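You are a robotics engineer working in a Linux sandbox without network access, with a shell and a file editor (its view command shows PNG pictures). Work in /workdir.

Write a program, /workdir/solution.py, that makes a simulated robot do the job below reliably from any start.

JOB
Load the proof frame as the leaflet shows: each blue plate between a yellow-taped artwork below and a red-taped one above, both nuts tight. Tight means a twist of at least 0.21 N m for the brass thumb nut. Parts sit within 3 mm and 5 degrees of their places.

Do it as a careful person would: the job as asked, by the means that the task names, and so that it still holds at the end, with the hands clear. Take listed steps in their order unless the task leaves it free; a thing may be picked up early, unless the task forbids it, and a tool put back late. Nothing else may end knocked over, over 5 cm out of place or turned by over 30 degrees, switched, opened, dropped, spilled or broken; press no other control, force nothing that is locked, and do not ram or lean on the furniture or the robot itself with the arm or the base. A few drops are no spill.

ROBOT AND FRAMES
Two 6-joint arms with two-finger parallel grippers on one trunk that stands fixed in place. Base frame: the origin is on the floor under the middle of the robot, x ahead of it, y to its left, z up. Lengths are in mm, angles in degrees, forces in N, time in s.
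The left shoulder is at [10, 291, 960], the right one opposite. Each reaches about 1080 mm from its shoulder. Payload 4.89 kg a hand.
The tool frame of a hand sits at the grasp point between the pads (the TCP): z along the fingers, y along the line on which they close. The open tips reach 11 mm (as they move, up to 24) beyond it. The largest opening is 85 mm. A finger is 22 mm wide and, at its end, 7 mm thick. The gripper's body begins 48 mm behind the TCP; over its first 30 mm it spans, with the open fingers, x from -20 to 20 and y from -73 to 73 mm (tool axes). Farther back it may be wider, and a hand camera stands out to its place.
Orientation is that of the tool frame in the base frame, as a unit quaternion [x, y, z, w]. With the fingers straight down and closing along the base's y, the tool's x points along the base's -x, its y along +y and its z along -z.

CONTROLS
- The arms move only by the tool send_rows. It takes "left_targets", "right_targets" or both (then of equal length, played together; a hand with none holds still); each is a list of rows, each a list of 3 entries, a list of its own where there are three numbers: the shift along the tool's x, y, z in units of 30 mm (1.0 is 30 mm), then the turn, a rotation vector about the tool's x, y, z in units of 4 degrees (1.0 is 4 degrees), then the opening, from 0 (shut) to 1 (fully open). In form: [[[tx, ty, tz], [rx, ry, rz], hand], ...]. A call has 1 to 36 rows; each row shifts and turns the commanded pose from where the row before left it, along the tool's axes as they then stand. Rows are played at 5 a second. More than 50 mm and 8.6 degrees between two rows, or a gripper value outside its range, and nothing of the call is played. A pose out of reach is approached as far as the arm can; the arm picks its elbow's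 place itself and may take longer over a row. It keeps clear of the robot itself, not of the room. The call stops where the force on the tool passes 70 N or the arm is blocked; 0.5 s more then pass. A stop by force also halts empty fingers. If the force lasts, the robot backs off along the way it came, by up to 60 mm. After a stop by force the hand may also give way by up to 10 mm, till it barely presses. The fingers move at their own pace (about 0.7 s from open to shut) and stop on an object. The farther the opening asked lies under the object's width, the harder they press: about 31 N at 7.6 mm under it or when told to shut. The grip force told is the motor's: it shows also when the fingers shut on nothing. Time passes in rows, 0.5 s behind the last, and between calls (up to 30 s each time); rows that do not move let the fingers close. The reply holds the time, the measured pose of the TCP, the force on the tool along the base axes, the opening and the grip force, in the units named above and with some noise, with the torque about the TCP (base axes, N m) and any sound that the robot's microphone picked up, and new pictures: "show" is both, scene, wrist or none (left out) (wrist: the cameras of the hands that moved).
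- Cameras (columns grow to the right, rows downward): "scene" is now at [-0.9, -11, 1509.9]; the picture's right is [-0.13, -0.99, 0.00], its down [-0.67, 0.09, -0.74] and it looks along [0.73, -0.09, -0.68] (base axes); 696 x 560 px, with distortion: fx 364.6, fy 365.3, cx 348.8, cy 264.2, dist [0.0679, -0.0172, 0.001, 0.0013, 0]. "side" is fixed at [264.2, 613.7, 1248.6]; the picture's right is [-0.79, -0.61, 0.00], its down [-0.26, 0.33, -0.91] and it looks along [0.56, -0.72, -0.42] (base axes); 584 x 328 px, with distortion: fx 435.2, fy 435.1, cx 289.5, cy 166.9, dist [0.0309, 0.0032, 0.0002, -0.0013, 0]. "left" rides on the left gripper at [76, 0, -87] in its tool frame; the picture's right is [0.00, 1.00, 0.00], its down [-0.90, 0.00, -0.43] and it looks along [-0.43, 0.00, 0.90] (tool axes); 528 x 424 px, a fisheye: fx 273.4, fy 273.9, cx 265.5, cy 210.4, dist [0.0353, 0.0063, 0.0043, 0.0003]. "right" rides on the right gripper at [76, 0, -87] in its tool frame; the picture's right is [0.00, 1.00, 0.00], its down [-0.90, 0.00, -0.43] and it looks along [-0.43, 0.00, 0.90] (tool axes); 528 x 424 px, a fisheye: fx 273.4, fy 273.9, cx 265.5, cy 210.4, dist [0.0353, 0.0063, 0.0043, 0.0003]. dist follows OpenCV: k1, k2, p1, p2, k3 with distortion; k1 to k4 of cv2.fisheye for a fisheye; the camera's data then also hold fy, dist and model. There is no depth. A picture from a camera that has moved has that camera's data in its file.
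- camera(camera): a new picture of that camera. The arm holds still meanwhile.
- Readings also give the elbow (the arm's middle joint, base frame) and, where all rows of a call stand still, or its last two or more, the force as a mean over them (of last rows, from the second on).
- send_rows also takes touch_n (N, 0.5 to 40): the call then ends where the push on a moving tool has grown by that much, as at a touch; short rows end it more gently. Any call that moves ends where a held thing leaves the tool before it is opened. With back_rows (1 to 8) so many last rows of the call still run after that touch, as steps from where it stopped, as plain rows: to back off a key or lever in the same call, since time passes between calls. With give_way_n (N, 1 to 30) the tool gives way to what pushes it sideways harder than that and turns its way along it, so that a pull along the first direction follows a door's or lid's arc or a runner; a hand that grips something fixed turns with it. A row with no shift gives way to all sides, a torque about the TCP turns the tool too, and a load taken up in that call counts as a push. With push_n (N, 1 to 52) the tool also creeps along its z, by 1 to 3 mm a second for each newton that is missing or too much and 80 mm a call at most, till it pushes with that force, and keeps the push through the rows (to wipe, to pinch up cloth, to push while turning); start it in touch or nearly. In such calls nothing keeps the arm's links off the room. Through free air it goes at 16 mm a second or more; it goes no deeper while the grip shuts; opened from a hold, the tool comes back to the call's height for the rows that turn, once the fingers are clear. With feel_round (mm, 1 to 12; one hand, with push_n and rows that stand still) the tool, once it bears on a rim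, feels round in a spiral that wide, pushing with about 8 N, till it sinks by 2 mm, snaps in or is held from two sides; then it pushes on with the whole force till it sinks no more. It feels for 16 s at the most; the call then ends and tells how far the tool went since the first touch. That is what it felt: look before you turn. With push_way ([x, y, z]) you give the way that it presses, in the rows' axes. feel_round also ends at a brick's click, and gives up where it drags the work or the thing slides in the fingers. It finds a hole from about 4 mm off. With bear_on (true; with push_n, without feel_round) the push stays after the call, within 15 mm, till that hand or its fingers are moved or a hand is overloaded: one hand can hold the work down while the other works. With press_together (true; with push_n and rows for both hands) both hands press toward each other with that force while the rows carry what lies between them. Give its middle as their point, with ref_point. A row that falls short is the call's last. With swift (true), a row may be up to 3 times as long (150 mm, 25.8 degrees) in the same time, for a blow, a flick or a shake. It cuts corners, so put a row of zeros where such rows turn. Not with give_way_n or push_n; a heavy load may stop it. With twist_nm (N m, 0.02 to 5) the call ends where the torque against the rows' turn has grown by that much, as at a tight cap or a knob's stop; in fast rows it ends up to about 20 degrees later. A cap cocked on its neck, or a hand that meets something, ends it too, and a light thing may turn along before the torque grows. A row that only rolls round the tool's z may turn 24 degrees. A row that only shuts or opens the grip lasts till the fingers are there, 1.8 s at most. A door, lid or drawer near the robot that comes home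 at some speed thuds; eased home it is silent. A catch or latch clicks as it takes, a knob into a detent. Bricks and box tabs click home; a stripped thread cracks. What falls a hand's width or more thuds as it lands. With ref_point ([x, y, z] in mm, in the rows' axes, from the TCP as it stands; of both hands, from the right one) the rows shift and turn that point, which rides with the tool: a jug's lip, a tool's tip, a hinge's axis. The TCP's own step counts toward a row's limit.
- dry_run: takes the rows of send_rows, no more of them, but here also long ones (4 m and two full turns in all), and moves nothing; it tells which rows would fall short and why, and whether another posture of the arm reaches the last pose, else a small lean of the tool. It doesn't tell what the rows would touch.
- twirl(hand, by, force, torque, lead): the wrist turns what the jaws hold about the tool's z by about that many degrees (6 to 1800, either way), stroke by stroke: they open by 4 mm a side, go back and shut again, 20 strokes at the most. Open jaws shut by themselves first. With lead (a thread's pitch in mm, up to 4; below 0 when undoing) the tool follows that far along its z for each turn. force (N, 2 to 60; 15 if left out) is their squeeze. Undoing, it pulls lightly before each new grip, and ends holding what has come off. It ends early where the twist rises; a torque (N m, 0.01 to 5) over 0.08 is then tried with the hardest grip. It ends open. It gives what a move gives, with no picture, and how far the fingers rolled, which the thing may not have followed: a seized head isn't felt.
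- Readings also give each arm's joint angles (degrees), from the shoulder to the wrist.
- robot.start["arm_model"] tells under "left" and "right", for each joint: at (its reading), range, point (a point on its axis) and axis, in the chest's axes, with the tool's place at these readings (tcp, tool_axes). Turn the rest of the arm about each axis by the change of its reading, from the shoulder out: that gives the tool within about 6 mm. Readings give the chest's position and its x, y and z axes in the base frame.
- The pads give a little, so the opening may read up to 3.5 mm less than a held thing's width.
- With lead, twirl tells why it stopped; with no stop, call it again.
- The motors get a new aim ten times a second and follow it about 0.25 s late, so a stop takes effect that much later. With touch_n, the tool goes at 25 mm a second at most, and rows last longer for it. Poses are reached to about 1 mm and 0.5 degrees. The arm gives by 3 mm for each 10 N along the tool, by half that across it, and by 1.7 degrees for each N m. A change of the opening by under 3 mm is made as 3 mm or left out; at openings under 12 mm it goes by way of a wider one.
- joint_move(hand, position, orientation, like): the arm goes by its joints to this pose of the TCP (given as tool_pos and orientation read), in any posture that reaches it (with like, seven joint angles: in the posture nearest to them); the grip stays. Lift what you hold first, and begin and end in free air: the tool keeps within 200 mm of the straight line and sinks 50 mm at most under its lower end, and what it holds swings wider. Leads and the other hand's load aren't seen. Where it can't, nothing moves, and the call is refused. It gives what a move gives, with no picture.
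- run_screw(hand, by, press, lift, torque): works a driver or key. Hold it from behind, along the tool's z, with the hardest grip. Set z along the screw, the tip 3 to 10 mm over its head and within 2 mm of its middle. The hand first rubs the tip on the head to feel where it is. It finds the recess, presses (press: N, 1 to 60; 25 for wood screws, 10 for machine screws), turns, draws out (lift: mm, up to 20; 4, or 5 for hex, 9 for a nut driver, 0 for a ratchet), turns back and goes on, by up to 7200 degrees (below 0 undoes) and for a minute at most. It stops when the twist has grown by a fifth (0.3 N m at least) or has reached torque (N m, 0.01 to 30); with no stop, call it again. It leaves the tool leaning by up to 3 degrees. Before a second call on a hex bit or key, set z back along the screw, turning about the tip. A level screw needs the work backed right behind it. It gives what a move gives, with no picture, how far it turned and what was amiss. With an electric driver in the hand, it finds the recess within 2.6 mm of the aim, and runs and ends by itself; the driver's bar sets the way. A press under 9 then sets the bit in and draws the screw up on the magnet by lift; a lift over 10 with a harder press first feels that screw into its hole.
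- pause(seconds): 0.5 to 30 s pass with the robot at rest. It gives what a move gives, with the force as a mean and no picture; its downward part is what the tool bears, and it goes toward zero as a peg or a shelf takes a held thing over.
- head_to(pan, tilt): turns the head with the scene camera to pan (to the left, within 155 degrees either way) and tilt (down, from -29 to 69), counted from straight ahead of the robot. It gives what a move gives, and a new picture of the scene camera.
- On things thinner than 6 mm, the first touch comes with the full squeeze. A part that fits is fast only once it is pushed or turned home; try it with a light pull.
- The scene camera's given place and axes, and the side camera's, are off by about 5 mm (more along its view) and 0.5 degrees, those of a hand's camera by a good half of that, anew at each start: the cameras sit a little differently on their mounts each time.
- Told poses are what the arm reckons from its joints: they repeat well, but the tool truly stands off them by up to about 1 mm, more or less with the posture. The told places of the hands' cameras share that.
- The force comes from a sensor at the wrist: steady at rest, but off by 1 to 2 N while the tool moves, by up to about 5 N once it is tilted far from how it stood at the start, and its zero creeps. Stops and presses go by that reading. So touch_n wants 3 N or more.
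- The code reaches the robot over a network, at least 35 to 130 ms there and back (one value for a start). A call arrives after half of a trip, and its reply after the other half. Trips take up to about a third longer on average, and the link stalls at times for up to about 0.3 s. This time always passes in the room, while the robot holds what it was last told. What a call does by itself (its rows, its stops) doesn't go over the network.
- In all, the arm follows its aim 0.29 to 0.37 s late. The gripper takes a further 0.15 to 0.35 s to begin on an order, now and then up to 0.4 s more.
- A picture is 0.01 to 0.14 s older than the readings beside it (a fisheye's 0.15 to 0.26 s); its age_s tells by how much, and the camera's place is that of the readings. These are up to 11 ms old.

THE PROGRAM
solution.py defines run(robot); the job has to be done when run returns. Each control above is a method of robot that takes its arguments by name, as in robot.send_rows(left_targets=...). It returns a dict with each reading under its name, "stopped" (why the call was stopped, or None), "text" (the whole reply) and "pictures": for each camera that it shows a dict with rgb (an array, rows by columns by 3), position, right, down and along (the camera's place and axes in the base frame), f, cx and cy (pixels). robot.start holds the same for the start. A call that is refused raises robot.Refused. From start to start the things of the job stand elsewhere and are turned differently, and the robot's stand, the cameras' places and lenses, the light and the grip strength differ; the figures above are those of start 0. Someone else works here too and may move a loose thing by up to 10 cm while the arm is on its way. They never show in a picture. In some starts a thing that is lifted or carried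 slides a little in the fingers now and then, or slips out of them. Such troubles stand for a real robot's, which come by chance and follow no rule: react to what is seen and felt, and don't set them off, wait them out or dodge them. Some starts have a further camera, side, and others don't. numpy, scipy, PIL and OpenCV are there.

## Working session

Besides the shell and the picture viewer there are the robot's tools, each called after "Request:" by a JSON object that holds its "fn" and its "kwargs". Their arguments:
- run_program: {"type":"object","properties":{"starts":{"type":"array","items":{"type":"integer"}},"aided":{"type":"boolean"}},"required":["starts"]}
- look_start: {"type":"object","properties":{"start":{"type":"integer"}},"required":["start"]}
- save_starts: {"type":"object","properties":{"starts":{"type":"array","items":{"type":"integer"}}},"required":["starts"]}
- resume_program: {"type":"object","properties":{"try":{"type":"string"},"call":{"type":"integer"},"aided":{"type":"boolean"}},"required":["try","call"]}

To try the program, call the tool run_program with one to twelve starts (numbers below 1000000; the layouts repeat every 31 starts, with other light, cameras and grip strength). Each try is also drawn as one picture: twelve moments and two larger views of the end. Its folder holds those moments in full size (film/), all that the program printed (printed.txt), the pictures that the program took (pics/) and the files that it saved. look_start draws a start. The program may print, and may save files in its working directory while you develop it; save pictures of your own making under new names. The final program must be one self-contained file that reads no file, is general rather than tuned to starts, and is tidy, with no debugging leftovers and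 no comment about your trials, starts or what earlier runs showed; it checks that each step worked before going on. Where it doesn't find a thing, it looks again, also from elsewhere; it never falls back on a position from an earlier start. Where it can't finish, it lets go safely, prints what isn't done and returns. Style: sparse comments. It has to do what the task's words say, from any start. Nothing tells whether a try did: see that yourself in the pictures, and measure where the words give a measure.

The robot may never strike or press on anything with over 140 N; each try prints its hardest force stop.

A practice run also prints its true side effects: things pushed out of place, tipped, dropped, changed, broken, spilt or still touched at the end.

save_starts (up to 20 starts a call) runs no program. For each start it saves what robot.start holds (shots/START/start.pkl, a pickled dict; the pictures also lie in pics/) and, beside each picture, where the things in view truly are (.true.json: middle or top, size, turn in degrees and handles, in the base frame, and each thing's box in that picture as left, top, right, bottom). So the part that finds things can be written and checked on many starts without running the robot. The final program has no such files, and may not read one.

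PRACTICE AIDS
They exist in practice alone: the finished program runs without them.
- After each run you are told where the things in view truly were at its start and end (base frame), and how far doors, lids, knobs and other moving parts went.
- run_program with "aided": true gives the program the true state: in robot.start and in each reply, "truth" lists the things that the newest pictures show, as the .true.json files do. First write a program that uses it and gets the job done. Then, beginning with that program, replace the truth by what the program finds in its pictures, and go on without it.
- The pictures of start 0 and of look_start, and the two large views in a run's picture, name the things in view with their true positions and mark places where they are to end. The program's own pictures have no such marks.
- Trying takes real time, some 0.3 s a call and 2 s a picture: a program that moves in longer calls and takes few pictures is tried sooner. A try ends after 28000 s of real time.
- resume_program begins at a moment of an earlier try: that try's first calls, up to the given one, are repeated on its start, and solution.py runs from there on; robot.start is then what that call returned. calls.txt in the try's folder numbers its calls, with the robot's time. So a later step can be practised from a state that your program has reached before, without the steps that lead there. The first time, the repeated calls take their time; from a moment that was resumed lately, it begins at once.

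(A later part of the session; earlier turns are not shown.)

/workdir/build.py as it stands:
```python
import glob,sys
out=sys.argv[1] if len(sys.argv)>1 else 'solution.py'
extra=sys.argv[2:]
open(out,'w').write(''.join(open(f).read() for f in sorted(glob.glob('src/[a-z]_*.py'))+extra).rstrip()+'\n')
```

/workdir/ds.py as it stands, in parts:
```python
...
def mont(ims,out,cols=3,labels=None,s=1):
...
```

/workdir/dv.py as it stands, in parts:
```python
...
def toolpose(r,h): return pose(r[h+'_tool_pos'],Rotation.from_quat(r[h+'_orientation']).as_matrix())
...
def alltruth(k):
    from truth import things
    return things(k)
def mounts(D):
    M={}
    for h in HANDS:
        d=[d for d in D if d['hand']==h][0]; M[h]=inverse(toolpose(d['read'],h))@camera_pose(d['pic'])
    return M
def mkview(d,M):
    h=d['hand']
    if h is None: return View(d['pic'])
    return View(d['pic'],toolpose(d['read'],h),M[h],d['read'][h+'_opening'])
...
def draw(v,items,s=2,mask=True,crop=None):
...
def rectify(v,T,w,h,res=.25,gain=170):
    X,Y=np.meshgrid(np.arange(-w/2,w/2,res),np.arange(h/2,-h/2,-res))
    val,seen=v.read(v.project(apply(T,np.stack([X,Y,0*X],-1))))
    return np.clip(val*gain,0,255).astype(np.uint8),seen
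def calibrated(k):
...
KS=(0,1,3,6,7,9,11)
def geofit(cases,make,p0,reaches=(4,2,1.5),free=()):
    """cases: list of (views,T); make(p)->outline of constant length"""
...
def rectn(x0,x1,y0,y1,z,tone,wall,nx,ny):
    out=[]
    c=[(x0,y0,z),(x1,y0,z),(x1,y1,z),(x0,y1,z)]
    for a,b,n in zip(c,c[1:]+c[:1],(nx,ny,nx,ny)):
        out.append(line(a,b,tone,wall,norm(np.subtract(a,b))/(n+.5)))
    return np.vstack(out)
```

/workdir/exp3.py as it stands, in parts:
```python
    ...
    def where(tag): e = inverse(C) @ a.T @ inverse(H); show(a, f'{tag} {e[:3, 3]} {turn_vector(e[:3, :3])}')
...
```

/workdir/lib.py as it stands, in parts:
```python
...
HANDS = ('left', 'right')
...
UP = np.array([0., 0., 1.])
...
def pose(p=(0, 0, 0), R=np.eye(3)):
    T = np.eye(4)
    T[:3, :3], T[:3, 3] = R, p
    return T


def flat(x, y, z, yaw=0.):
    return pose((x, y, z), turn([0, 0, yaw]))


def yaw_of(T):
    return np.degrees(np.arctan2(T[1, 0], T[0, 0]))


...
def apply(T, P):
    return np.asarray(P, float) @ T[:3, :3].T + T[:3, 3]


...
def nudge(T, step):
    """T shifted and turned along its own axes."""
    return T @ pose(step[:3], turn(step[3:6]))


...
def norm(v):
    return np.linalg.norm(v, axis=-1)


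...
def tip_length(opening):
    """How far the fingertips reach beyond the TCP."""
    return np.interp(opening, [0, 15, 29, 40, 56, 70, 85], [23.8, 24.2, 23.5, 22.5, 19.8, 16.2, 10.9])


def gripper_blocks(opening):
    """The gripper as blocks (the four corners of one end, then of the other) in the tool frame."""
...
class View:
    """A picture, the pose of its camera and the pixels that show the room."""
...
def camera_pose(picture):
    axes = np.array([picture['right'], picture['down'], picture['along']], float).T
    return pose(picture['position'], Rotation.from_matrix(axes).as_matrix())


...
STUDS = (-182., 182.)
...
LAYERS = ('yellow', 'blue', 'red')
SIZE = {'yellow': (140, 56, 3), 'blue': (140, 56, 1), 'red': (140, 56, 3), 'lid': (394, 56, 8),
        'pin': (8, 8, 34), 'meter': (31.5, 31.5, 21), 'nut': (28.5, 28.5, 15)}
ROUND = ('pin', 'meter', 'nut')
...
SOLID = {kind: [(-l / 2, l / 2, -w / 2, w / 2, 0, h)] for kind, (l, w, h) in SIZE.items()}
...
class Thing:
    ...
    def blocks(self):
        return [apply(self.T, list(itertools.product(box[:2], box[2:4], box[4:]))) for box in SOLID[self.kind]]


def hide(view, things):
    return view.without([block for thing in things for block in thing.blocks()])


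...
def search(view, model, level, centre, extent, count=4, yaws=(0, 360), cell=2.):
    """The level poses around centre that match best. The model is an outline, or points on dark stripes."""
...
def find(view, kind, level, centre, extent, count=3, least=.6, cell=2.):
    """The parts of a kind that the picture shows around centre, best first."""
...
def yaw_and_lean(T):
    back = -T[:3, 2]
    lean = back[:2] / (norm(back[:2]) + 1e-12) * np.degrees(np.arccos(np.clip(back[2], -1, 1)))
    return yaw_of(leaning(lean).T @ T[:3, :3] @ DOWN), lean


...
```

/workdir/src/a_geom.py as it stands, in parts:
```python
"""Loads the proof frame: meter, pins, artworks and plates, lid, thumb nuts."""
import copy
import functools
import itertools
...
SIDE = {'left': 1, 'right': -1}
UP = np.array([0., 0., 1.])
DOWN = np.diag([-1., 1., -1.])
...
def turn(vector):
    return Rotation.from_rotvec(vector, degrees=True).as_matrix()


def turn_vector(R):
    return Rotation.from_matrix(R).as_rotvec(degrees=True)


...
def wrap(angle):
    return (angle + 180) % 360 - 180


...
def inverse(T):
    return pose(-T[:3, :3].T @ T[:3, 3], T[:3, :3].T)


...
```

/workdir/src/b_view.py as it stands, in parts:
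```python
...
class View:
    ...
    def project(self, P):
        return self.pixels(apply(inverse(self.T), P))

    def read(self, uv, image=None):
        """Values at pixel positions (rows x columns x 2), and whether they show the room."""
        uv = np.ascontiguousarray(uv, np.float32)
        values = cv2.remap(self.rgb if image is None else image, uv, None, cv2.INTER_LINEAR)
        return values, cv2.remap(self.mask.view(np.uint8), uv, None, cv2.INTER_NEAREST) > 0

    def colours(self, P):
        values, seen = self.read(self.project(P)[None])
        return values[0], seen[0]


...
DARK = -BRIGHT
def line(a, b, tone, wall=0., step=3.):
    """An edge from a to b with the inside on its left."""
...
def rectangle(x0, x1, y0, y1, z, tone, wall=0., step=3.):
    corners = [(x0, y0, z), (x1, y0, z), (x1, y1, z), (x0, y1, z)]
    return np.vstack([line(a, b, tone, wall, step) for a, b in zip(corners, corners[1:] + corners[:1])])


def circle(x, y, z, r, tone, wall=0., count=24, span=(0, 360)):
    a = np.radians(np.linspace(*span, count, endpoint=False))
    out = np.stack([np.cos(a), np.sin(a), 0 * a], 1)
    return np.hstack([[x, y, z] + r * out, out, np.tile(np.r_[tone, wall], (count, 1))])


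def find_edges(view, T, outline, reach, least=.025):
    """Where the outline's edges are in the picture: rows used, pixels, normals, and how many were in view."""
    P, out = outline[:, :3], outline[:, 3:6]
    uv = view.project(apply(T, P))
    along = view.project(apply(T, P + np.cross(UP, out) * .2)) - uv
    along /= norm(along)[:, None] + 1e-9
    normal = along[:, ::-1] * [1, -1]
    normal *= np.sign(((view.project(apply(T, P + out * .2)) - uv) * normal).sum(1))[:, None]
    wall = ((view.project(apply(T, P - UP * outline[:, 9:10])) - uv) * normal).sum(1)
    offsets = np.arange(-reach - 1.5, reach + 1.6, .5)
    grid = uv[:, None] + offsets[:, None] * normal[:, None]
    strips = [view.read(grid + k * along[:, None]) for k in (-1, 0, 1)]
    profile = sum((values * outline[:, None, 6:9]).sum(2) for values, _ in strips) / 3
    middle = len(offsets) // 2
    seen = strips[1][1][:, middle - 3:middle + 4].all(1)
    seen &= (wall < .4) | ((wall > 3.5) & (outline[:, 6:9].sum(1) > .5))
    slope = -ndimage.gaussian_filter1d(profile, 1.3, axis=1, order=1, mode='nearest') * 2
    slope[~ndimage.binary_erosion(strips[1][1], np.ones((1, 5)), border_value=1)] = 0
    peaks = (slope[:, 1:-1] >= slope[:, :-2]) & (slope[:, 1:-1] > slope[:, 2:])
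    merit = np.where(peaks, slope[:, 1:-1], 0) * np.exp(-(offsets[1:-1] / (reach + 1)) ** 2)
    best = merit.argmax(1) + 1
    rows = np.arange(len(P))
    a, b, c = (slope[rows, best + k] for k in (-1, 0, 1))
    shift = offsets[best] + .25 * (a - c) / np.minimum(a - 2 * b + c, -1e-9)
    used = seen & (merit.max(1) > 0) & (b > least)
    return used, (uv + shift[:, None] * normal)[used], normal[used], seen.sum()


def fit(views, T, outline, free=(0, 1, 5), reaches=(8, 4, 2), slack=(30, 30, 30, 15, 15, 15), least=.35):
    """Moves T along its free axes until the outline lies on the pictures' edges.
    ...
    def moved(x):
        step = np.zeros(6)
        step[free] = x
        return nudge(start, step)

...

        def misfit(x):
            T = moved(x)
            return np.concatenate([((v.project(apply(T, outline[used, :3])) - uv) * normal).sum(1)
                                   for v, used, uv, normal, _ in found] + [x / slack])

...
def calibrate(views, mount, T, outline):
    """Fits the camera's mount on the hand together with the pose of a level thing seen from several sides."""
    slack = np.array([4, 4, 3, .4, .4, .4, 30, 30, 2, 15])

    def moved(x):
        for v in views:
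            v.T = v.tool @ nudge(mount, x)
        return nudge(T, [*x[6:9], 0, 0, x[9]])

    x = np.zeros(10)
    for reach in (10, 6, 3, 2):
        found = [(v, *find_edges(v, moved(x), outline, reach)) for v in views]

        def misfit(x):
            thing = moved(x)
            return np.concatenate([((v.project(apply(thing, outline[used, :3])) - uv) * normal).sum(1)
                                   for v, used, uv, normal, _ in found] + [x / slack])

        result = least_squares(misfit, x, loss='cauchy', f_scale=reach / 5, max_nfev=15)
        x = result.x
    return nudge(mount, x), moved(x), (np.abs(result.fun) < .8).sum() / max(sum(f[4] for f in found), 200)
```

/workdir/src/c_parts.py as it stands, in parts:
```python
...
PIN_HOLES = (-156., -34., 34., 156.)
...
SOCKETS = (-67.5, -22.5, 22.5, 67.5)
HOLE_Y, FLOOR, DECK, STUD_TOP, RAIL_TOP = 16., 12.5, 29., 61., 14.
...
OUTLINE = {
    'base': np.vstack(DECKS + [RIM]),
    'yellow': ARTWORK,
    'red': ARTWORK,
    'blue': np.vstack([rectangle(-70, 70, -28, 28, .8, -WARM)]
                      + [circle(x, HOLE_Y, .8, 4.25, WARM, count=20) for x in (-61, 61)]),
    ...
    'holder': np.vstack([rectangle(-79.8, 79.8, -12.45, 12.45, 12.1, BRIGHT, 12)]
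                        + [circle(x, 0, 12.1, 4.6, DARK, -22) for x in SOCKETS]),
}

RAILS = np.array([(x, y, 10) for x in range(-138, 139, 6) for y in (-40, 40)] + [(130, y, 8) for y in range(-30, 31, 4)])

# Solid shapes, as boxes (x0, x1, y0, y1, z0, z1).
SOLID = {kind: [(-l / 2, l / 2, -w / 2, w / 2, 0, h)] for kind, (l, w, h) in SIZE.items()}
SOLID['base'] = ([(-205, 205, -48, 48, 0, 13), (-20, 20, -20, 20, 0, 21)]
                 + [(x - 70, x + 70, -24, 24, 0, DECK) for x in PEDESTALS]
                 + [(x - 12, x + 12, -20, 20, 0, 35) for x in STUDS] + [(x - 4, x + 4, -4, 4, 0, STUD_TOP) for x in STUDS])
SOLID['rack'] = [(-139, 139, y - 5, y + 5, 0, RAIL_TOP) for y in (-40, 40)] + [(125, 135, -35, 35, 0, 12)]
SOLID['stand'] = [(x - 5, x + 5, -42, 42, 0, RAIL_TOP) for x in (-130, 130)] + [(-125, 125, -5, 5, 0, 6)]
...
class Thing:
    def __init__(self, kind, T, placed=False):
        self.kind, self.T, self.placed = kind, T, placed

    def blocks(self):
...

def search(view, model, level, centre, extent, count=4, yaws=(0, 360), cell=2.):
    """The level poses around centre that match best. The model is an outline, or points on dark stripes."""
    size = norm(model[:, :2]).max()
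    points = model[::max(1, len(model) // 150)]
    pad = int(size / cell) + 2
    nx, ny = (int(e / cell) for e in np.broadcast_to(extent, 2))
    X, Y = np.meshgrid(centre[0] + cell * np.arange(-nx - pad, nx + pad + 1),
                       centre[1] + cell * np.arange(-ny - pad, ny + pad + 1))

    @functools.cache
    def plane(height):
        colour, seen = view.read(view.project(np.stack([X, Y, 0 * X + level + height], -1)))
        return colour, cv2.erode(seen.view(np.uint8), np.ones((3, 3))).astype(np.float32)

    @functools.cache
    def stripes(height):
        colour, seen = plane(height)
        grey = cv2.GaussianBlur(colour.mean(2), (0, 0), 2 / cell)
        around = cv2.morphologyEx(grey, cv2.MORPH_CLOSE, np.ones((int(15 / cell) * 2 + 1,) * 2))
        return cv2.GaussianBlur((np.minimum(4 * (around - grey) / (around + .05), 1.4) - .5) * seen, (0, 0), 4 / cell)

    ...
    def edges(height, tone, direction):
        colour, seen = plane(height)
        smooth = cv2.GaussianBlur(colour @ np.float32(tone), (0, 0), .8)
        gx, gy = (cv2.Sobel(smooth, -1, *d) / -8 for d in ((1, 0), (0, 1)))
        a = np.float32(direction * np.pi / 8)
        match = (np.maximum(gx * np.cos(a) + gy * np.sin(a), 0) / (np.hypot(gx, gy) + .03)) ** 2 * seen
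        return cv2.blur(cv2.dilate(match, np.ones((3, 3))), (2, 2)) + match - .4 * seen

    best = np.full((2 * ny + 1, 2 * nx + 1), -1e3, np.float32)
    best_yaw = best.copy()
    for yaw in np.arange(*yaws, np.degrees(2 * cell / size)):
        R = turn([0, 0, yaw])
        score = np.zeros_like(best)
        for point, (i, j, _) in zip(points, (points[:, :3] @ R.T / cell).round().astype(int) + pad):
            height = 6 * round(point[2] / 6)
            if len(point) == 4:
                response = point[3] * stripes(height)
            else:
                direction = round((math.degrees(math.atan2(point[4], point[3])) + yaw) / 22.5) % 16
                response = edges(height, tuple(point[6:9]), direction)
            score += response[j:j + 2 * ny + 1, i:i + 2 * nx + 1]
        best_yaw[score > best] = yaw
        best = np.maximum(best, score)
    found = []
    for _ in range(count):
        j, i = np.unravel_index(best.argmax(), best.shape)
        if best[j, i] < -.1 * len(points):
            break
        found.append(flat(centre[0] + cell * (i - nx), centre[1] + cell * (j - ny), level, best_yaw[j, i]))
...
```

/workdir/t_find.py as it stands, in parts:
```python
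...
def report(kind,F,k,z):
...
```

```bash
cd /workdir && git init -q 2>/dev/null; python - <<'E'
s=open('src/b_view.py').read()
old=s[s.index("def find_edges("):s.index("    offsets = np.arange(-reach")]
new='''def trace(view, T, outline):
    """The outline in the picture: pixels, directions along and out, and which edges stand clear of their walls."""
    P, out = outline[:, :3], outline[:, 3:6]
    uv = view.project(apply(T, P))
    along = view.project(apply(T, P + np.cross(UP, out) * .2)) - uv
    along /= norm(along)[:, None] + 1e-9
    normal = along[:, ::-1] * [1, -1]
    normal *= np.sign(((view.project(apply(T, P + out * .2)) - uv) * normal).sum(1))[:, None]
    wall = ((view.project(apply(T, P - UP * outline[:, 9:10])) - uv) * normal).sum(1)
    return uv, along, normal, (wall < .4) | ((wall > 3.5) & (outline[:, 6:9].sum(1) > .5))


def find_edges(view, T, outline, reach, least=.025):
    """Where the outline's edges are in the picture: rows used, pixels, normals, and how many were in view."""
    uv, along, normal, clear = trace(view, T, outline)
'''
s=s.replace(old,new)
s=s.replace("""    seen = strips[1][1][:, middle - 3:middle + 4].all(1)
    seen &= (wall < .4) | ((wall > 3.5) & (outline[:, 6:9].sum(1) > .5))
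""","""    seen = clear & strips[1][1][:, middle - 3:middle + 4].all(1)
""")
s=s.replace("rows = np.arange(len(P))","rows = np.arange(len(outline))")
open('src/b_view.py','w').write(s)
E
cat > t2.py <<'E'
from t_find import *
def rack(h=6,c=(125,135),L=139):
    return np.vstack([rectangle(-L,L,y-5,y+5,z,DARK,w,4) for y in (-40,40) for z,w in ((14,14),(.3,-14))]
       +[line((x,-30*s,z),(x,30*s,z),DARK,w,2) for x,s in ((c[0],-1),(c[1],1)) for z,w in ((h,h),(.3,-h))])
O=rack()
cases=[]
for k in KS:
    D,M,B=calibrated(k); z=B['right'][2,3]; c=B['right'][:2,3]
    S=[mkview(d,M) for d in D if d['tag']=='survey']
    base=Thing('base',B['right']); print(k,end=' ')
    for v,s,h in ((S[0],-1,'right'),(S[2],1,'left')):
        t0=time.time()
        th=[Thing(kind,T) for kind in LAYERS for T,sh in find(v,kind,z+8,c+[0,335*s],(250,170),3,.75)]
        w=hide(v,[t for t in th if t.kind=='blue']+[base]); m=np.mean([t.T[:2,3] for t in th],0)
        F=[fit([w],T,O,(0,1,5),(3,2),least=.45) for T in search(w,O[trace(w,flat(*m,z),O)[3]],z,m,(120,80),3,(-6,7),1.5)]
        print(len(th),report('rack',F,k,z),end='\n   ')
        F.sort(key=lambda f:-f[1]); cases.append(([w],F[0][0]))
    print()
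E
python t2.py
```

```text
0 3 rack (4,0,-0,-0d,t0 s0.34) (-93,-3,-0,-5d,t0 s0.10) (-36,-9,-0,1d,t0 s0.16)
   3 rack (10,-9,-0,0d,t0 s0.32) (-19,-9,-0,0d,t0 s0.34) (-18,-9,-0,0d,t0 s0.36)
   
1 3 rack (7,1,-0,0d,t0 s0.36) (-111,1,-0,-0d,t0 s0.18) (-53,1,-0,-0d,t0 s0.24)
   3 rack (3,-1,-0,-0d,t0 s0.62) (-39,-0,-0,-0d,t0 s0.51) (-106,-0,-0,-0d,t0 s0.31)
   
3 3 rack (-16,-0,-1,0d,t0 s0.39) (18,-0,-1,0d,t0 s0.41) (-88,10,-1,0d,t0 s0.20)
   3 rack (4,-4,-1,3d,t0 s0.36) (-12,-9,-1,0d,t0 s0.38) (29,-9,-1,0d,t0 s0.37)
   
6 3 rack (4,-0,-0,0d,t0 s0.42) (-116,-1,-0,0d,t0 s0.23) (-83,-1,-0,0d,t0 s0.26)
   3 rack (4,-0,-0,-0d,t0 s0.63) (-38,-0,-0,0d,t0 s0.49) (-106,-10,-0,-0d,t0 s0.23)
   
7 3 rack (3,-0,0,-0d,t0 s0.39) (-111,0,0,-0d,t0 s0.21) (-40,-0,0,-0d,t0 s0.31)
   3 rack (-1,0,0,0d,t0 s0.62) (44,0,0,0d,t0 s0.49) (19,-9,0,0d,t0 s0.34)
   
9 3 rack (6,-11,-1,0d,t0 s0.25) (-26,-11,-1,0d,t0 s0.19) (-59,-11,-1,0d,t0 s0.18)
   3 rack (3,0,-1,-0d,t0 s0.55) (-40,-9,-1,-0d,t0 s0.29) (-113,-4,-1,-2d,t0 s0.14)
   
11 3 rack (7,-1,0,0d,t0 s0.61) (-85,-1,0,0d,t0 s0.34) (-53,-1,0,0d,t0 s0.38)
   3 rack (4,-0,0,-0d,t0 s0.62) (35,-0,0,-0d,t0 s0.51) (79,-0,0,-0d,t0 s0.45)
   
```

```bash
cd /workdir && cat > t2.py <<'E'
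from t_find import *
def rack(p):
    a,b,w,s,c0,c1,h=p
    return np.vstack([rectn(a,b,y-w,y+w,z,DARK,wl,60,4) for y in (-s,s) for z,wl in ((14,14),(.3,-14))]
       +[line((x,-30*q,z),(x,30*q,z),DARK,wl,2) for x,q in ((c0,-1),(c1,1)) for z,wl in ((h,h),(.3,-h))])
cases=[]
for k in KS:
    D,M,B=calibrated(k); z=B['right'][2,3]; c=B['right'][:2,3]
    lid=[t for t in alltruth(k) if 'lid' in t['name']][0]['centre']
    S=[mkview(d,M) for d in D if d['tag']=='survey']
    base=Thing('base',B['right'])
    for v,s,h in ((S[0],-1,'right'),(S[2],1,'left')):
        th=[Thing(kind,T) for kind in LAYERS for T,sh in find(v,kind,z+8,c+[0,335*s],(250,170),3,.75)]
        w=hide(v,th+[base]); T=flat(lid[0]-135,lid[1]+335*s,B[h][2,3])
        cases.append(([w],T))
p,Ts=geofit(cases,rack,(-139,141,5,40,129,139,6),(4,3,2))
O=rack(p)
print([round(fit(V,T,O,(0,1,5),(2,))[1],2) for V,T in cases])
ims=[draw(V[0],[(T,O[trace(V[0],T,O)[3]])],3,False,(T[:3,3],130)) for V,T in (cases[0],cases[1],cases[5],cases[12])]
ds.mont(ims,'tmp/m.png',2,s=.8)
E
python t2.py
```

```text
geo [-139.5   139.5     5.14   40.28  132.02  135.91   10.2 ] rms 0.311 n 1671
[np.float64(0.24), np.float64(0.39), np.float64(0.47), np.float64(0.46), np.float64(0.44), np.float64(0.99), np.float64(0.26), np.float64(0.47), np.float64(0.29), np.float64(0.56), np.float64(0.53), np.float64(0.37), np.float64(0.6), np.float64(0.87)]
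```

View /workdir/tmp/m.png

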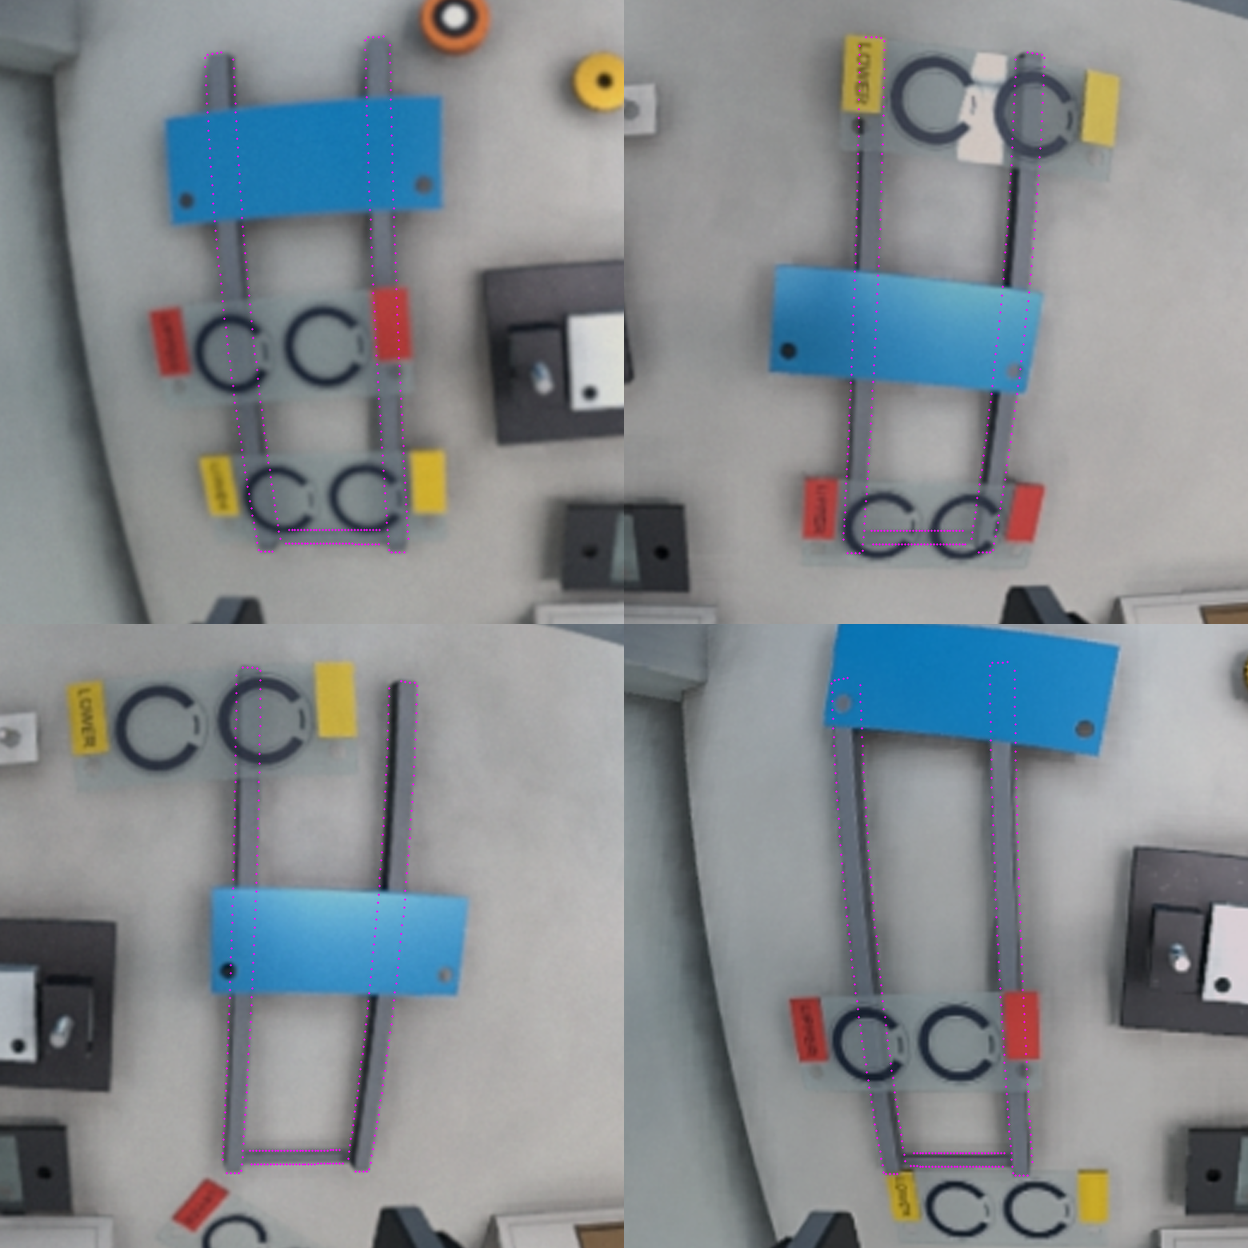

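```bash
cd /workdir && python - <<'E'
from dv import *
ims=[]
for k in (0,1,6,9):
    D,M,B=calibrated(k); lid=[t for t in alltruth(k) if 'lid' in t['name']][0]['centre']
    if k==0: print([(d['tag'],toolpose(d['read'],d['hand'])[:3,3].round().tolist(),np.round(yaw_and_lean(toolpose(d['read'],d['hand']))[0])) for d in D if d['tag'] in('lid','cal')])
    for d in [d for d in D if d['tag']=='lid'][:2]:
        ims.append(rectify(mkview(d,M),flat(lid[0],lid[1],B['right'][2,3]+22,-90),420,80,.4,220)[0])
ds.mont(ims,'tmp/m.png',1)
E
```

```text
[('cal', [812.0, -282.0, 850.0], np.float64(0.0)), ('cal', [812.0, -282.0, 850.0], np.float64(-90.0)), ('cal', [812.0, -282.0, 850.0], np.float64(90.0)), ('cal', [812.0, -282.0, 930.0], np.float64(0.0)), ('cal', [812.0, -282.0, 851.0], np.float64(-0.0)), ('cal', [813.0, -282.0, 850.0], np.float64(-90.0)), ('lid', [930.0, -149.0, 845.0], np.float64(0.0)), ('lid', [930.0, -30.0, 845.0], np.float64(0.0)), ('lid', [929.0, -271.0, 844.0], np.float64(-0.0)), ('lid', [930.0, -150.0, 845.0], np.float64(90.0)), ('cal', [812.0, -67.0, 850.0], np.float64(0.0)), ('cal', [812.0, -67.0, 850.0], np.float64(-90.0)), ('cal', [812.0, -67.0, 850.0], np.float64(90.0)), ('cal', [812.0, -66.0, 930.0], np.float64(0.0)), ('cal', [812.0, -68.0, 850.0], np.float64(0.0)), ('cal', [812.0, -67.0, 850.0], np.float64(-90.0))]
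```

View /workdir/tmp/m.png

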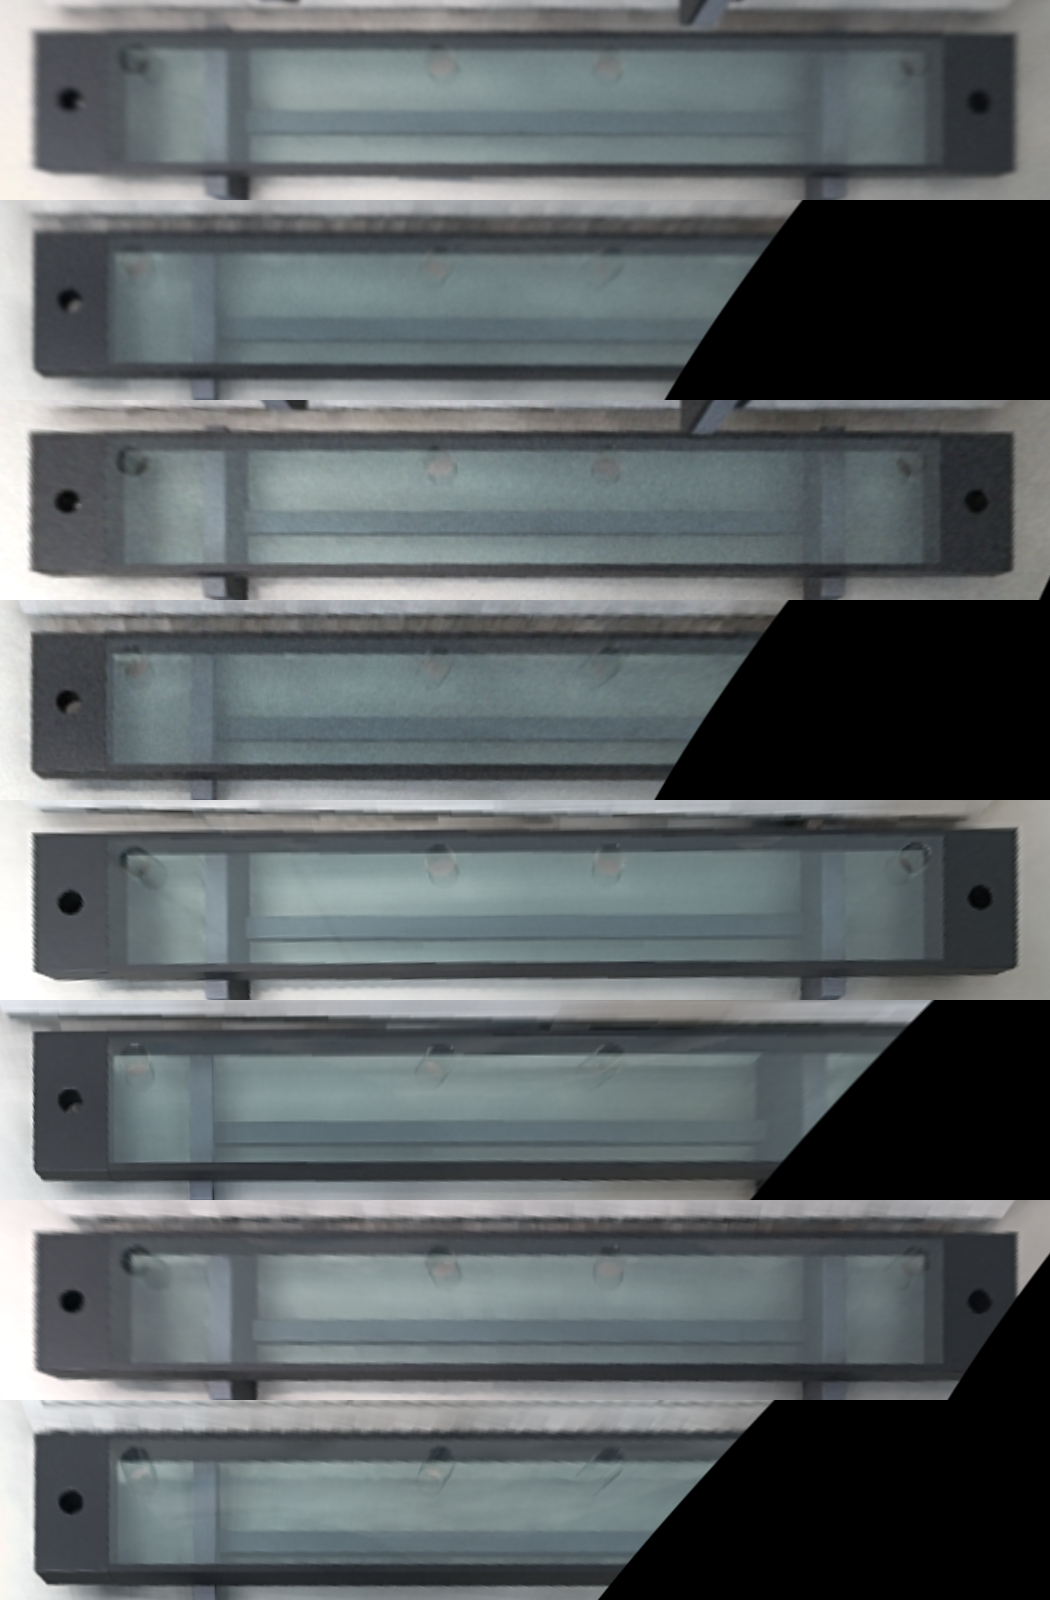

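```bash
cd /workdir && python - <<'E'
s=open('src/c_parts.py').read()
a=s.index("RAILS = np.array"); b=s.index("# Solid shapes")
s=s[:a]+s[b:]
s=s.replace("""                        + [circle(x, 0, 12.1, 4.6, DARK, -22) for x in SOCKETS]),
}

""","""                        + [circle(x, 0, 12.1, 4.6, DARK, -22) for x in SOCKETS]),
    'rack': np.vstack([rectangle(-140, 140, y - 5.1, y + 5.1, z, DARK, wall, 4)
                       for y in (-40, 40) for z, wall in ((RAIL_TOP, 14), (.3, -14))]
                      + [line((x, -y, z), (x, y, z), DARK, wall, 2)
                         for x, y in ((132, -30), (138, 30)) for z, wall in ((6, 6), (.3, -6))]),
}

""")
s=s.replace("SOLID['rack'] = [(-139, 139, y - 5, y + 5, 0, RAIL_TOP) for y in (-40, 40)] + [(125, 135, -35, 35, 0, 12)]",
"SOLID['rack'] = [(-140, 140, y - 5, y + 5, 0, RAIL_TOP) for y in (-40, 40)] + [(131, 139, -35, 35, 0, 6)]")
a=s.index("    @functools.cache\n    def stripes"); b=s.index("    @functools.cache\n    def edges")
s=s[:a]+s[b:]
s=s.replace("""            height = 6 * round(point[2] / 6)
            if len(point) == 4:
                response = point[3] * stripes(height)
            else:
                direction = round((math.degrees(math.atan2(point[4], point[3])) + yaw) / 22.5) % 16
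                response = edges(height, tuple(point[6:9]), direction)
""","""            direction = round((math.degrees(math.atan2(point[4], point[3])) + yaw) / 22.5) % 16
            response = edges(6 * round(point[2] / 6), tuple(point[6:9]), direction)
""")
s=s.replace('''def search(view, model, level, centre, extent, count=4, yaws=(0, 360), cell=2.):
    """The level poses around centre that match best. The model is an outline, or points on dark stripes."""
    size = norm(model[:, :2]).max()
    points = model[::max(1, len(model) // 150)]''','''def search(view, outline, level, centre, extent, count=4, yaws=(0, 360), cell=2.):
    """The level poses around centre at which the outline matches best."""
    size = norm(outline[:, :2]).max()
    points = outline[::max(1, len(outline) // 150)]''')
s=s.replace("""    def __init__(self, kind, T, placed=False):
        self.kind, self.T, self.placed = kind, T, placed
""","""    def __init__(self, kind, T):
        self.kind, self.T = kind, T
""")
s=s.rstrip('\n')+'''


def find_rack(view, level, centre, yaw):
    outline = OUTLINE['rack']
    clear = trace(view, flat(*centre[:2], level, yaw), outline)[3]
    fits = [fit([view], T @ pose((0, y, 0)), outline, reaches=(3, 2), least=.45)
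            for T in search(view, outline[clear], level, centre, (90, 90), 3, (yaw - 6, yaw + 7), 1.5)
            for y in (-9, -4, 0, 4, 9)]
    return max(fits, key=lambda f: f[1], default=(None, 0))


def facing_its_holes(views, T):
    """The lid's pose, turned so that y points to its pin holes, where the glass's green tint is missing."""
    def redness(y):
        spots = [(x + dx, y + dy, 4) for x in PIN_HOLES[1:3] for dx in (-2, 0, 2) for dy in (-2, 0, 2)]
        total = 0.
        for view in views:
            (hole, seen), (glass, also) = (view.colours(apply(T, np.add(spots, (dx, 0, 0)))) for dx in (0, 14))
            total += ((hole - glass)[seen & also] @ [1, -1, 0]).sum()
        return total

    return T if redness(HOLE_Y) >= redness(-HOLE_Y) else T @ flat(0, 0, 0, 180)
'''
open('src/c_parts.py','w').write(s)

s=open('src/b_view.py').read()
old=s[s.index("    x = np.zeros(10)\n"):s.index("        def misfit(x):\n            thing = moved(x)")]
new='''    x = np.zeros(10)
    found = [(v, *find_edges(v, fit([v], T, outline, reaches=(16, 8, 4))[0], outline, 3)) for v in views]
    for reach in (20, 6, 3, 2):
        if reach < 20:
            found = [(v, *find_edges(v, moved(x), outline, reach)) for v in views]

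'''
s=s.replace(old,new)
open('src/b_view.py','w').write(s)
E
cat > t2.py <<'E'
from t_find import *
rng=np.random.default_rng(0)
for k in KS:
    D,M,B=calibrated(k); z=B['right'][2,3]; c=B['right'][:2,3]
    lid=[t for t in alltruth(k) if 'lid' in t['name']][0]['centre']
    S=[mkview(d,M) for d in D if d['tag']=='survey']
    base=Thing('base',B['right']); print(k,end=' ')
    for v,s,h in ((S[0],-1,'right'),(S[2],1,'left')):
        th=[Thing(kind,T) for kind in LAYERS for T,sh in find(v,kind,z+8,c+[0,335*s],(250,170),3,.75)]
        w=hide(v,[t for t in th if t.kind=='blue']+[base]); m=np.mean([t.T[:2,3] for t in th],0)
        print(report('rack',[find_rack(w,z,(c[0],m[1]),0)],k,z),end=' ')
    V=[mkview(d,M) for d in D if d['tag']=='lid'][1:3]
    print([round(yaw_of(facing_its_holes([v],flat(*lid[:2],z+14,90)))) for v in V],end=' ')
    M0=mounts(D)
    for h in HANDS:
        V=[mkview(d,M0) for d in D if d['hand']==h and d['tag']=='cal']
        m,T,sh=calibrate(V,M0[h],nudge(B[h],[6,-6,0,0,0,1]),OUTLINE['base'])
        print((m-M[h])[:3,3].round(1),(T-B[h])[:3,3].round(1),round(sh,2),end=' ')
    print()
E
python t2.py
```

```text
0 rack (-7,0,-0,-0d,t0 s0.29) rack (10,-0,-0,0d,t0 s0.51) [-90, -90] [-0.  -0.1 -0. ] [0.1 0.  0. ] 0.97 [-0.   0.1  0.1] [ 0. -0.  0.] 0.97 
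1 rack (0,1,-0,0d,t0 s0.49) rack (0,-1,-0,-0d,t0 s0.68) [-90, -90] [-0. -0.  0.] [ 0.  0. -0.] 0.92 [-0.   0.1  0. ] [ 0. -0. -0.] 0.94 
3 rack (-20,-0,-1,0d,t0 s0.43) rack (-0,0,-1,-0d,t0 s0.82) [-90, -90] [-0.1  0.  -0. ] [-0. -0.  0.] 0.97 [-0.1 -0.1  0. ] [-0.1 -0.   0. ] 0.97 
6 rack (1,-1,-0,0d,t0 s0.50) rack (1,-0,-0,-0d,t0 s0.69) [-90, -90] [-0.1  0.1  0.1] [-0.   0.  -0.1] 0.98 [-0.   0.  -0.1] [-0. -0.  0.] 0.98 
7 rack (0,-0,0,-0d,t0 s0.47) rack (-2,0,0,0d,t0 s0.63) [-90, -90] [-0. -0. -0.] [0. 0. 0.] 0.97 [-0.   0.1 -0.1] [ 0.  -0.   0.1] 0.98 
9 rack (0,-1,-1,-0d,t0 s0.48) rack (-0,-0,-1,-0d,t0 s0.62) [-90, -90] [-0.1 -0.  -0.1] [0.  0.  0.1] 0.97 [-0.  0. -0.] [-0. -0.  0.] 0.99 
11 rack (0,-1,0,0d,t0 s0.66) rack (1,-0,0,-0d,t0 s0.76) [-90, -90] [-0.1 -0.  -0. ] [-0.  0.  0.] 0.97 [-0.1  0.1 -0.2] [ 0.  -0.   0.2] 0.98 
```

```bash
cd /workdir && cat > src/d_arm.py <<'E'


# ---------------------------------------------------------------- arms

class Trouble(Exception):
    """A step went wrong and may be tried again."""


def leaning(lean):
    """The turn that tips the wrist toward the horizontal vector lean by its length in degrees."""
    return turn([-lean[1], lean[0], 0])


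def hand_pose(p, yaw=0., lean=(0, 0)):
    """At yaw 0 the jaws close along y and the camera is on the robot's side."""
    return pose(p, leaning(lean) @ turn([0, 0, yaw]) @ DOWN)


def yaw_and_lean(T):
    back = -T[:3, 2]
    lean = back[:2] / (norm(back[:2]) + 1e-12) * np.degrees(np.arccos(np.clip(back[2], -1, 1)))
    return yaw_of(leaning(lean).T @ T[:3, :3] @ DOWN), lean


def wrist_of(T):
    return T[..., :3, 3] - 242 * T[..., :3, 2]


def spare_reach(hand, T, lift=0.):
    """How much farther the elbow could stretch at these tool poses."""
    d = wrist_of(T) + lift * UP - SHOULDER[hand]
    heading = np.arctan2(d[..., 1], d[..., 0]) + SIDE[hand] * np.arcsin(134 / np.maximum(norm(d[..., :2]), 135))
    ahead = np.stack([np.cos(heading), np.sin(heading), 0 * heading], -1)
    link = np.cross(np.cross(UP, ahead), T[..., :3, 2])
    link *= (np.sign((link * ahead).sum(-1)) / norm(link))[..., None]
    d = d - 100 * link
    return 812 - np.hypot((d * ahead).sum(-1), d[..., 2])


class Arm:
    """One arm: its readings, its moves and what it holds."""

    def __init__(self, robot, hand):
        self.robot, self.hand = robot, hand
        self.update(robot.start)
        self.aim = self.T
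        self.asked = min(self.opening, 85.)
        self.mount = inverse(self.T) @ camera_pose(robot.start['pictures'][hand])
        self.level = BENCH
        self.held = None
        self.hold = None

    def update(self, reply):
        def reading(name):
            return reply.get(f'{self.hand}_{name}')

        self.T = pose(reading('tool_pos'), Rotation.from_quat(reading('orientation')).as_matrix())
        self.opening, self.moment = reading('opening'), np.array(reading('moment'), float)
        joints = reading('joint angles')
        self.roll = SIDE[self.hand] * (joints[6] - joints[0])
        self.stopped = reply.get('stopped')

    def command(self, name, **arguments):
        reply = getattr(self.robot, name)(**arguments)
        self.update(reply)
        self.aim = self.T
        return reply

    def play(self, poses, openings=None, **options):
        """Sends the poses as rows. True if they ran to their end."""
        steps = list(zip(poses, [self.asked] * len(poses) if openings is None else openings))
        for first in range(0, len(steps), 36):
            rows, aim = [], self.aim
            for T, self.asked in steps[first:first + 36]:
                step = inverse(aim) @ T
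                rows.append([list(step[:3, 3] / 30), list(turn_vector(step[:3, :3]) / 4), self.asked / 85])
                aim = T
            self.command('send_rows', **{self.hand + '_targets': rows}, **options)
            if self.stopped:
                return False
            if 'push_n' not in options:
                error = inverse(aim) @ self.T
                share = 1. if norm(error[:3, 3]) > 3 else .25
                self.aim = nudge(aim, share * np.r_[error[:3, 3], turn_vector(error[:3, :3])])
        return True

    def path(self, goals, step=40., angle=8.):
        """Poses through the goals that keep a held thing level and never roll the wrist through its back side."""
        upright = np.eye(4)
        if self.held:
            upright = pose(R=self.hold[:3, :3].T @ turn([0, 0, yaw_and_lean(self.hold)[0]]) @ DOWN)
        start = self.aim[:3, 3]
        yaw0, lean0 = yaw_and_lean(self.aim @ upright)
        yaw0 = self.roll + wrap(yaw0 - self.roll)
        poses = []
        for goal in goals:
            yaw1, lean1 = yaw_and_lean(goal @ upright)
            if abs(wrap(yaw1 - yaw0)) < 20:
                yaw1 = yaw0 + wrap(yaw1 - yaw0)
            shift = goal[:3, 3] - start
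            n = int(max(norm(shift) / step, (abs(yaw1 - yaw0) + norm(lean1 - lean0)) / angle)) + 1
            poses += [hand_pose(start + s * shift, yaw0 + s * (yaw1 - yaw0), lean0 + s * (lean1 - lean0)) @ upright.T
                      for s in np.arange(1, n + 1) / n]
            start, yaw0, lean0 = goal[:3, 3], yaw1, lean1
        return poses

    def move(self, *goals, step=40., rest=0, **options):
        """A move through free air."""
        if not self.play(self.path(goals, step) + [goals[-1]] * rest, **options):
            raise Trouble(f'the {self.hand} arm {self.stopped}')

    def feel(self, goal, force=4., step=3.):
        """A slow move that ends at a touch. True if it touched."""
        return not self.play(self.path([goal], step, 2.), touch_n=force)

    def grip(self, opening, rows=3):
        self.play([self.aim] * rows, [float(np.clip(opening, 0, 85))] * rows)

    def press(self, force, rows=6, **options):
        """Pushes straight down."""
        self.play([self.aim] * rows, push_n=force, push_way=list(-self.aim[2, :3]), **options)

    def look(self):
        picture = self.robot.camera(camera=self.hand)['pictures'][self.hand]
        return View(picture, self.T, self.mount, self.opening)

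    def carried(self):
        """The pose of the held thing."""
        return self.T @ inverse(self.hold)

    def lowest(self, T):
        """The height of the lowest point of the hand and its load at the tool pose T."""
        points = gripper_points(56)
        if self.held:
            points = np.vstack([points, *Thing(self.held.kind, inverse(self.hold)).blocks()])
        return (points @ T[2, :3]).min() + T[2, 3]
E
cat > src/e_plan.py <<'E'


# ---------------------------------------------------------------- choosing grasps

# For each kind: the height of the pinch, the heights of the fingertips (both from its underside),
# and the jaws' play around it.
PINCH = {'yellow': (1.5, (-6, -3), (14, 7)), 'blue': (.5, (-6, -3), (14, 7)), 'red': (1.5, (-6, -3), (14, 7)),
         'lid': (4, (-4, -1), (14, 7)), 'pin': (27, (21,), (16,)), 'meter': (16, (11,), (18, 9)),
         'nut': (10, (4.5,), (18, 9))}
CLEAR_LIFT = 35.
Grasp = collections.namedtuple('Grasp', 'cost hand tool hold opening goal')


@functools.cache
def gripper_points(opening):
    """Points all over the gripper and its camera, in the tool frame."""
    camera = np.array(list(itertools.product((35, 100), (-22, 22), (-120, -72))), float)
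    points = []
    for corners in gripper_blocks(opening) + [camera]:
        cube = corners.reshape(2, 2, 2, 3)
        counts = [int(norm(np.diff(cube, axis=axis)).max() / 8) + 2 for axis in range(3)]
        grid = np.einsum('ia,jb,kc,abcd->ijkd', *(np.linspace([1, 0], [0, 1], n) for n in counts), cube)
        skin = np.ones(counts, bool)
        skin[1:-1, 1:-1, 1:-1] = False
        points.append(grid[skin])
    return np.vstack(points)


def top_points(thing):
    points = []
    for x0, x1, y0, y1, _, z in SOLID[thing.kind]:
        P = np.stack(np.meshgrid(np.arange(x0, x1 + .1, .7), np.arange(y0, y1 + .1, .7), z), -1).reshape(-1, 3)
        points.append(apply(thing.T, P[norm(P[:, :2]) <= x1] if thing.kind in ROUND else P))
    return points


class Relief:
    """The heights of things on a millimetre grid, widened by a tight and by a roomy margin."""

    def __init__(self, things):
        top = np.zeros((1400, 1800), np.float32)
        for P in itertools.chain(*map(top_points, things)):
            cells = self.cells(P)
            top[cells] = np.maximum(top[cells], P[:, 2])
        self.tight, self.roomy = (cv2.dilate(top, cv2.getStructuringElement(cv2.MORPH_ELLIPSE, (n, n))) for n in (5, 15))

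    @staticmethod
    def cells(P):
        return tuple(np.clip(P[:, :2] + [.5, 1000.5], 0, [1399, 1799]).astype(int).T)

    def crowding(self, tool, opening, width):
        """The cost of having the hand here, with the jaws anywhere from width to opening."""
        P = apply(tool, np.vstack([gripper_points(round(opening)), gripper_points(round(width))]))
        cells = self.cells(P)
        if (P[:, 2] - self.tight[cells]).min() < 1:
            return np.inf
        return 15. * ((P[:, 2] - self.roomy[cells]).min() < 1)

    def bears(self, thing):
        """Whether the thing's place is free."""
        return all(self.roomy[self.cells(P)].max() < thing.T[2, 3] + 2 for P in top_points(thing))


def strain(hand, tools, wall):
    """The cost of these tool poses for the arm, infinite where it can't take them."""
    spare = np.minimum(spare_reach(hand, tools), spare_reach(hand, tools, CLEAR_LIFT))
    roll = np.abs(np.degrees(np.arctan2(-tools[..., 1, 0], -tools[..., 0, 0])))
    possible = (spare > 3) & (wrist_of(tools)[..., 1] > wall) & (roll < 135)
    return np.where(possible, .04 * roll + .15 * np.maximum(20 - spare, 0), np.inf)


def grasps(thing, level):
    """Ways to take a thing: tool poses, the same in the thing's frame once gripped, openings and costs."""
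    kind, T = thing.kind, thing.T
    _, width, height = SIZE[kind]
    pinch, depths, plays = PINCH[kind]
    sides = (0, 2, 4, 6, 9, 12, 16, 20, 25, 30, 35)
    if kind in ROUND:
        ranges = range(0, 360, 15), (0,), (0,), (0,)
    elif kind == 'lid':
        ranges = (0, 180), (0,), (-9, -6, -3, 0, 3, 6, 9), (-8, 0, 8)
    else:
        ranges = (0, 180), (-35, -25, -12, 0, 12, 25, 35), (-8, -4, 0, 4, 8), (-58, -45, -30, -15, -7, 0, 7, 15, 30, 45, 58)
    flip, skew, forward, along, side, depth, play = (
        a.ravel().astype(float) for a in np.meshgrid(*ranges, np.unique([sides, np.negative(sides)]), depths, plays))
    R = (Rotation.from_euler('ZXY', np.stack([yaw_of(T) + flip + skew, forward, side], 1), degrees=True).as_matrix()
         @ DOWN)

    tip = tip_length(width)
    fingers = np.array([-.5, .5]) * width
    corners = R[:, 2, 1:2] * fingers + (R[:, 2, 2] * tip - 11 * np.abs(R[:, 2, 0]))[:, None]
    middle = apply(T, np.stack([along, 0 * along, 0 * along + pinch], 1))
    edges = (middle[:, 2] - pinch)[:, None] + T[2, 1] * np.cos(np.radians(flip))[:, None] * fingers
    z = np.maximum((edges + depth[:, None] - corners).min(1), level - corners.min(1))
    overlap = (edges + height - corners - z[:, None]).min(1)

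    # The strip of the pads that meets the thing is centred on the pinch.
    across = np.linspace(-11, 11, 23)
    deep = ((middle[:, 2] - z)[:, None] - R[:, 2, :1] * across) / R[:, 2, 2:]
    meets = deep <= np.maximum(tip, deep.min(1, keepdims=True))
    x, d = ((meets * a).sum(1) / meets.sum(1) for a in (across, deep))
    tools = np.tile(np.eye(4), (len(R), 1, 1))
    tools[:, :3, :3], tools[:, :3, 3] = R, middle - R[:, :, 0] * x[:, None] - R[:, :, 2] * d[:, None]
    tools[:, 2, 3] = z

    # Closing jaws square up a skewed sheet, and roll the thick lid parallel to themselves.
    settle = (Rotation.from_rotvec(-skew[:, None] * UP, degrees=True)
              * Rotation.from_rotvec((kind == 'lid') * (-forward * np.cos(np.radians(flip)))[:, None] * T[:3, 0], degrees=True))
    settled = tools.copy()
    settled[:, :3, :3] = settle.as_matrix() @ R
    settled[:, :3, 3] = middle + settle.apply(tools[:, :3, 3] - middle)

    slant = np.radians(np.abs(skew))
    openings = width / np.cos(slant) + np.where(np.abs(side) < 15, 22, 9) * np.tan(slant) + play
    cost = (np.abs(side) * np.where(R[:, 2, 0] < -.01, 1.3, 1) + 4 * np.abs(forward) + .4 * np.abs(along)
            + 1.5 * np.abs(skew) + 4 * (depth != depths[0]) + 6 * (play != plays[0]) + 30 * np.maximum(2.5 - overlap, 0))
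    keep = (overlap > min(1.8, height - .5)) & (openings <= 85)
    return tools[keep], inverse(T) @ settled[keep], openings[keep], cost[keep]


def levelled(holds):
    """The holds as if the thing lay parallel to the closing line of the jaws."""
    holds = np.array(holds)
    roll = np.arctan(holds[..., 2, 1] / holds[..., 1, 1])
    holds[..., :3, :] = Rotation.from_rotvec(np.multiply.outer(-roll, [1, 0, 0])).as_matrix() @ holds[..., :3, :]
    holds[..., 2, 3] += 28 * np.abs(np.sin(roll))
    return holds
E
python - <<'E'
s=open('/workdir/src/a_geom.py').read()
s=s.replace("import copy\n","import collections\nimport copy\n")
s=s.replace("UP = np.array","SHOULDER = {hand: np.array([60., 420. * SIDE[hand], 960.]) for hand in HANDS}\nBENCH = 740.\nUP = np.array")
open('/workdir/src/a_geom.py','w').write(s)
E
python - <<'E'
from dv import *
print(len(gripper_points(56)))
for k in range(16):
    b=[t for t in alltruth(k) if 'base' in t['name']][0]; B=flat(*b['centre'][:2],740,b['yaw'])
    lid=[t for t in alltruth(k) if 'lid' in t['name']][0]['centre']
    o=[]
    for x in STUDS:
        T=hand_pose(apply(B,(x,0,80)))
        o.append([round(float(spare_reach(h,T))) for h in HANDS]+[round(T[1,3]-(lid[1]-265))])
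    print(k,o)
E
```

```text
2046
0 [[65, 71, 409], [-186, 146, 47]]
1 [[-119, 161, 118], [80, 15, 482]]
2 [[50, 12, 405], [-156, 139, 41]]
3 [[71, -26, 468], [-108, 136, 104]]
4 [[85, 47, 453], [-156, 140, 91]]
5 [[31, 42, 454], [-175, 168, 90]]
6 [[-21, 23, 417], [-243, 111, 53]]
7 [[70, 57, 429], [-171, 146, 65]]
8 [[60, 22, 455], [-144, 156, 91]]
9 [[39, -66, 480], [-145, 76, 116]]
10 [[53, 53, 415], [-190, 135, 51]]
11 [[-15, 77, 418], [-241, 167, 54]]
12 [[39, 15, 440], [-161, 148, 76]]
13 [[59, 17, 459], [-143, 153, 95]]
14 [[32, 25, 473], [-173, 151, 109]]
15 [[-249, 149, 58], [10, 101, 422]]
```

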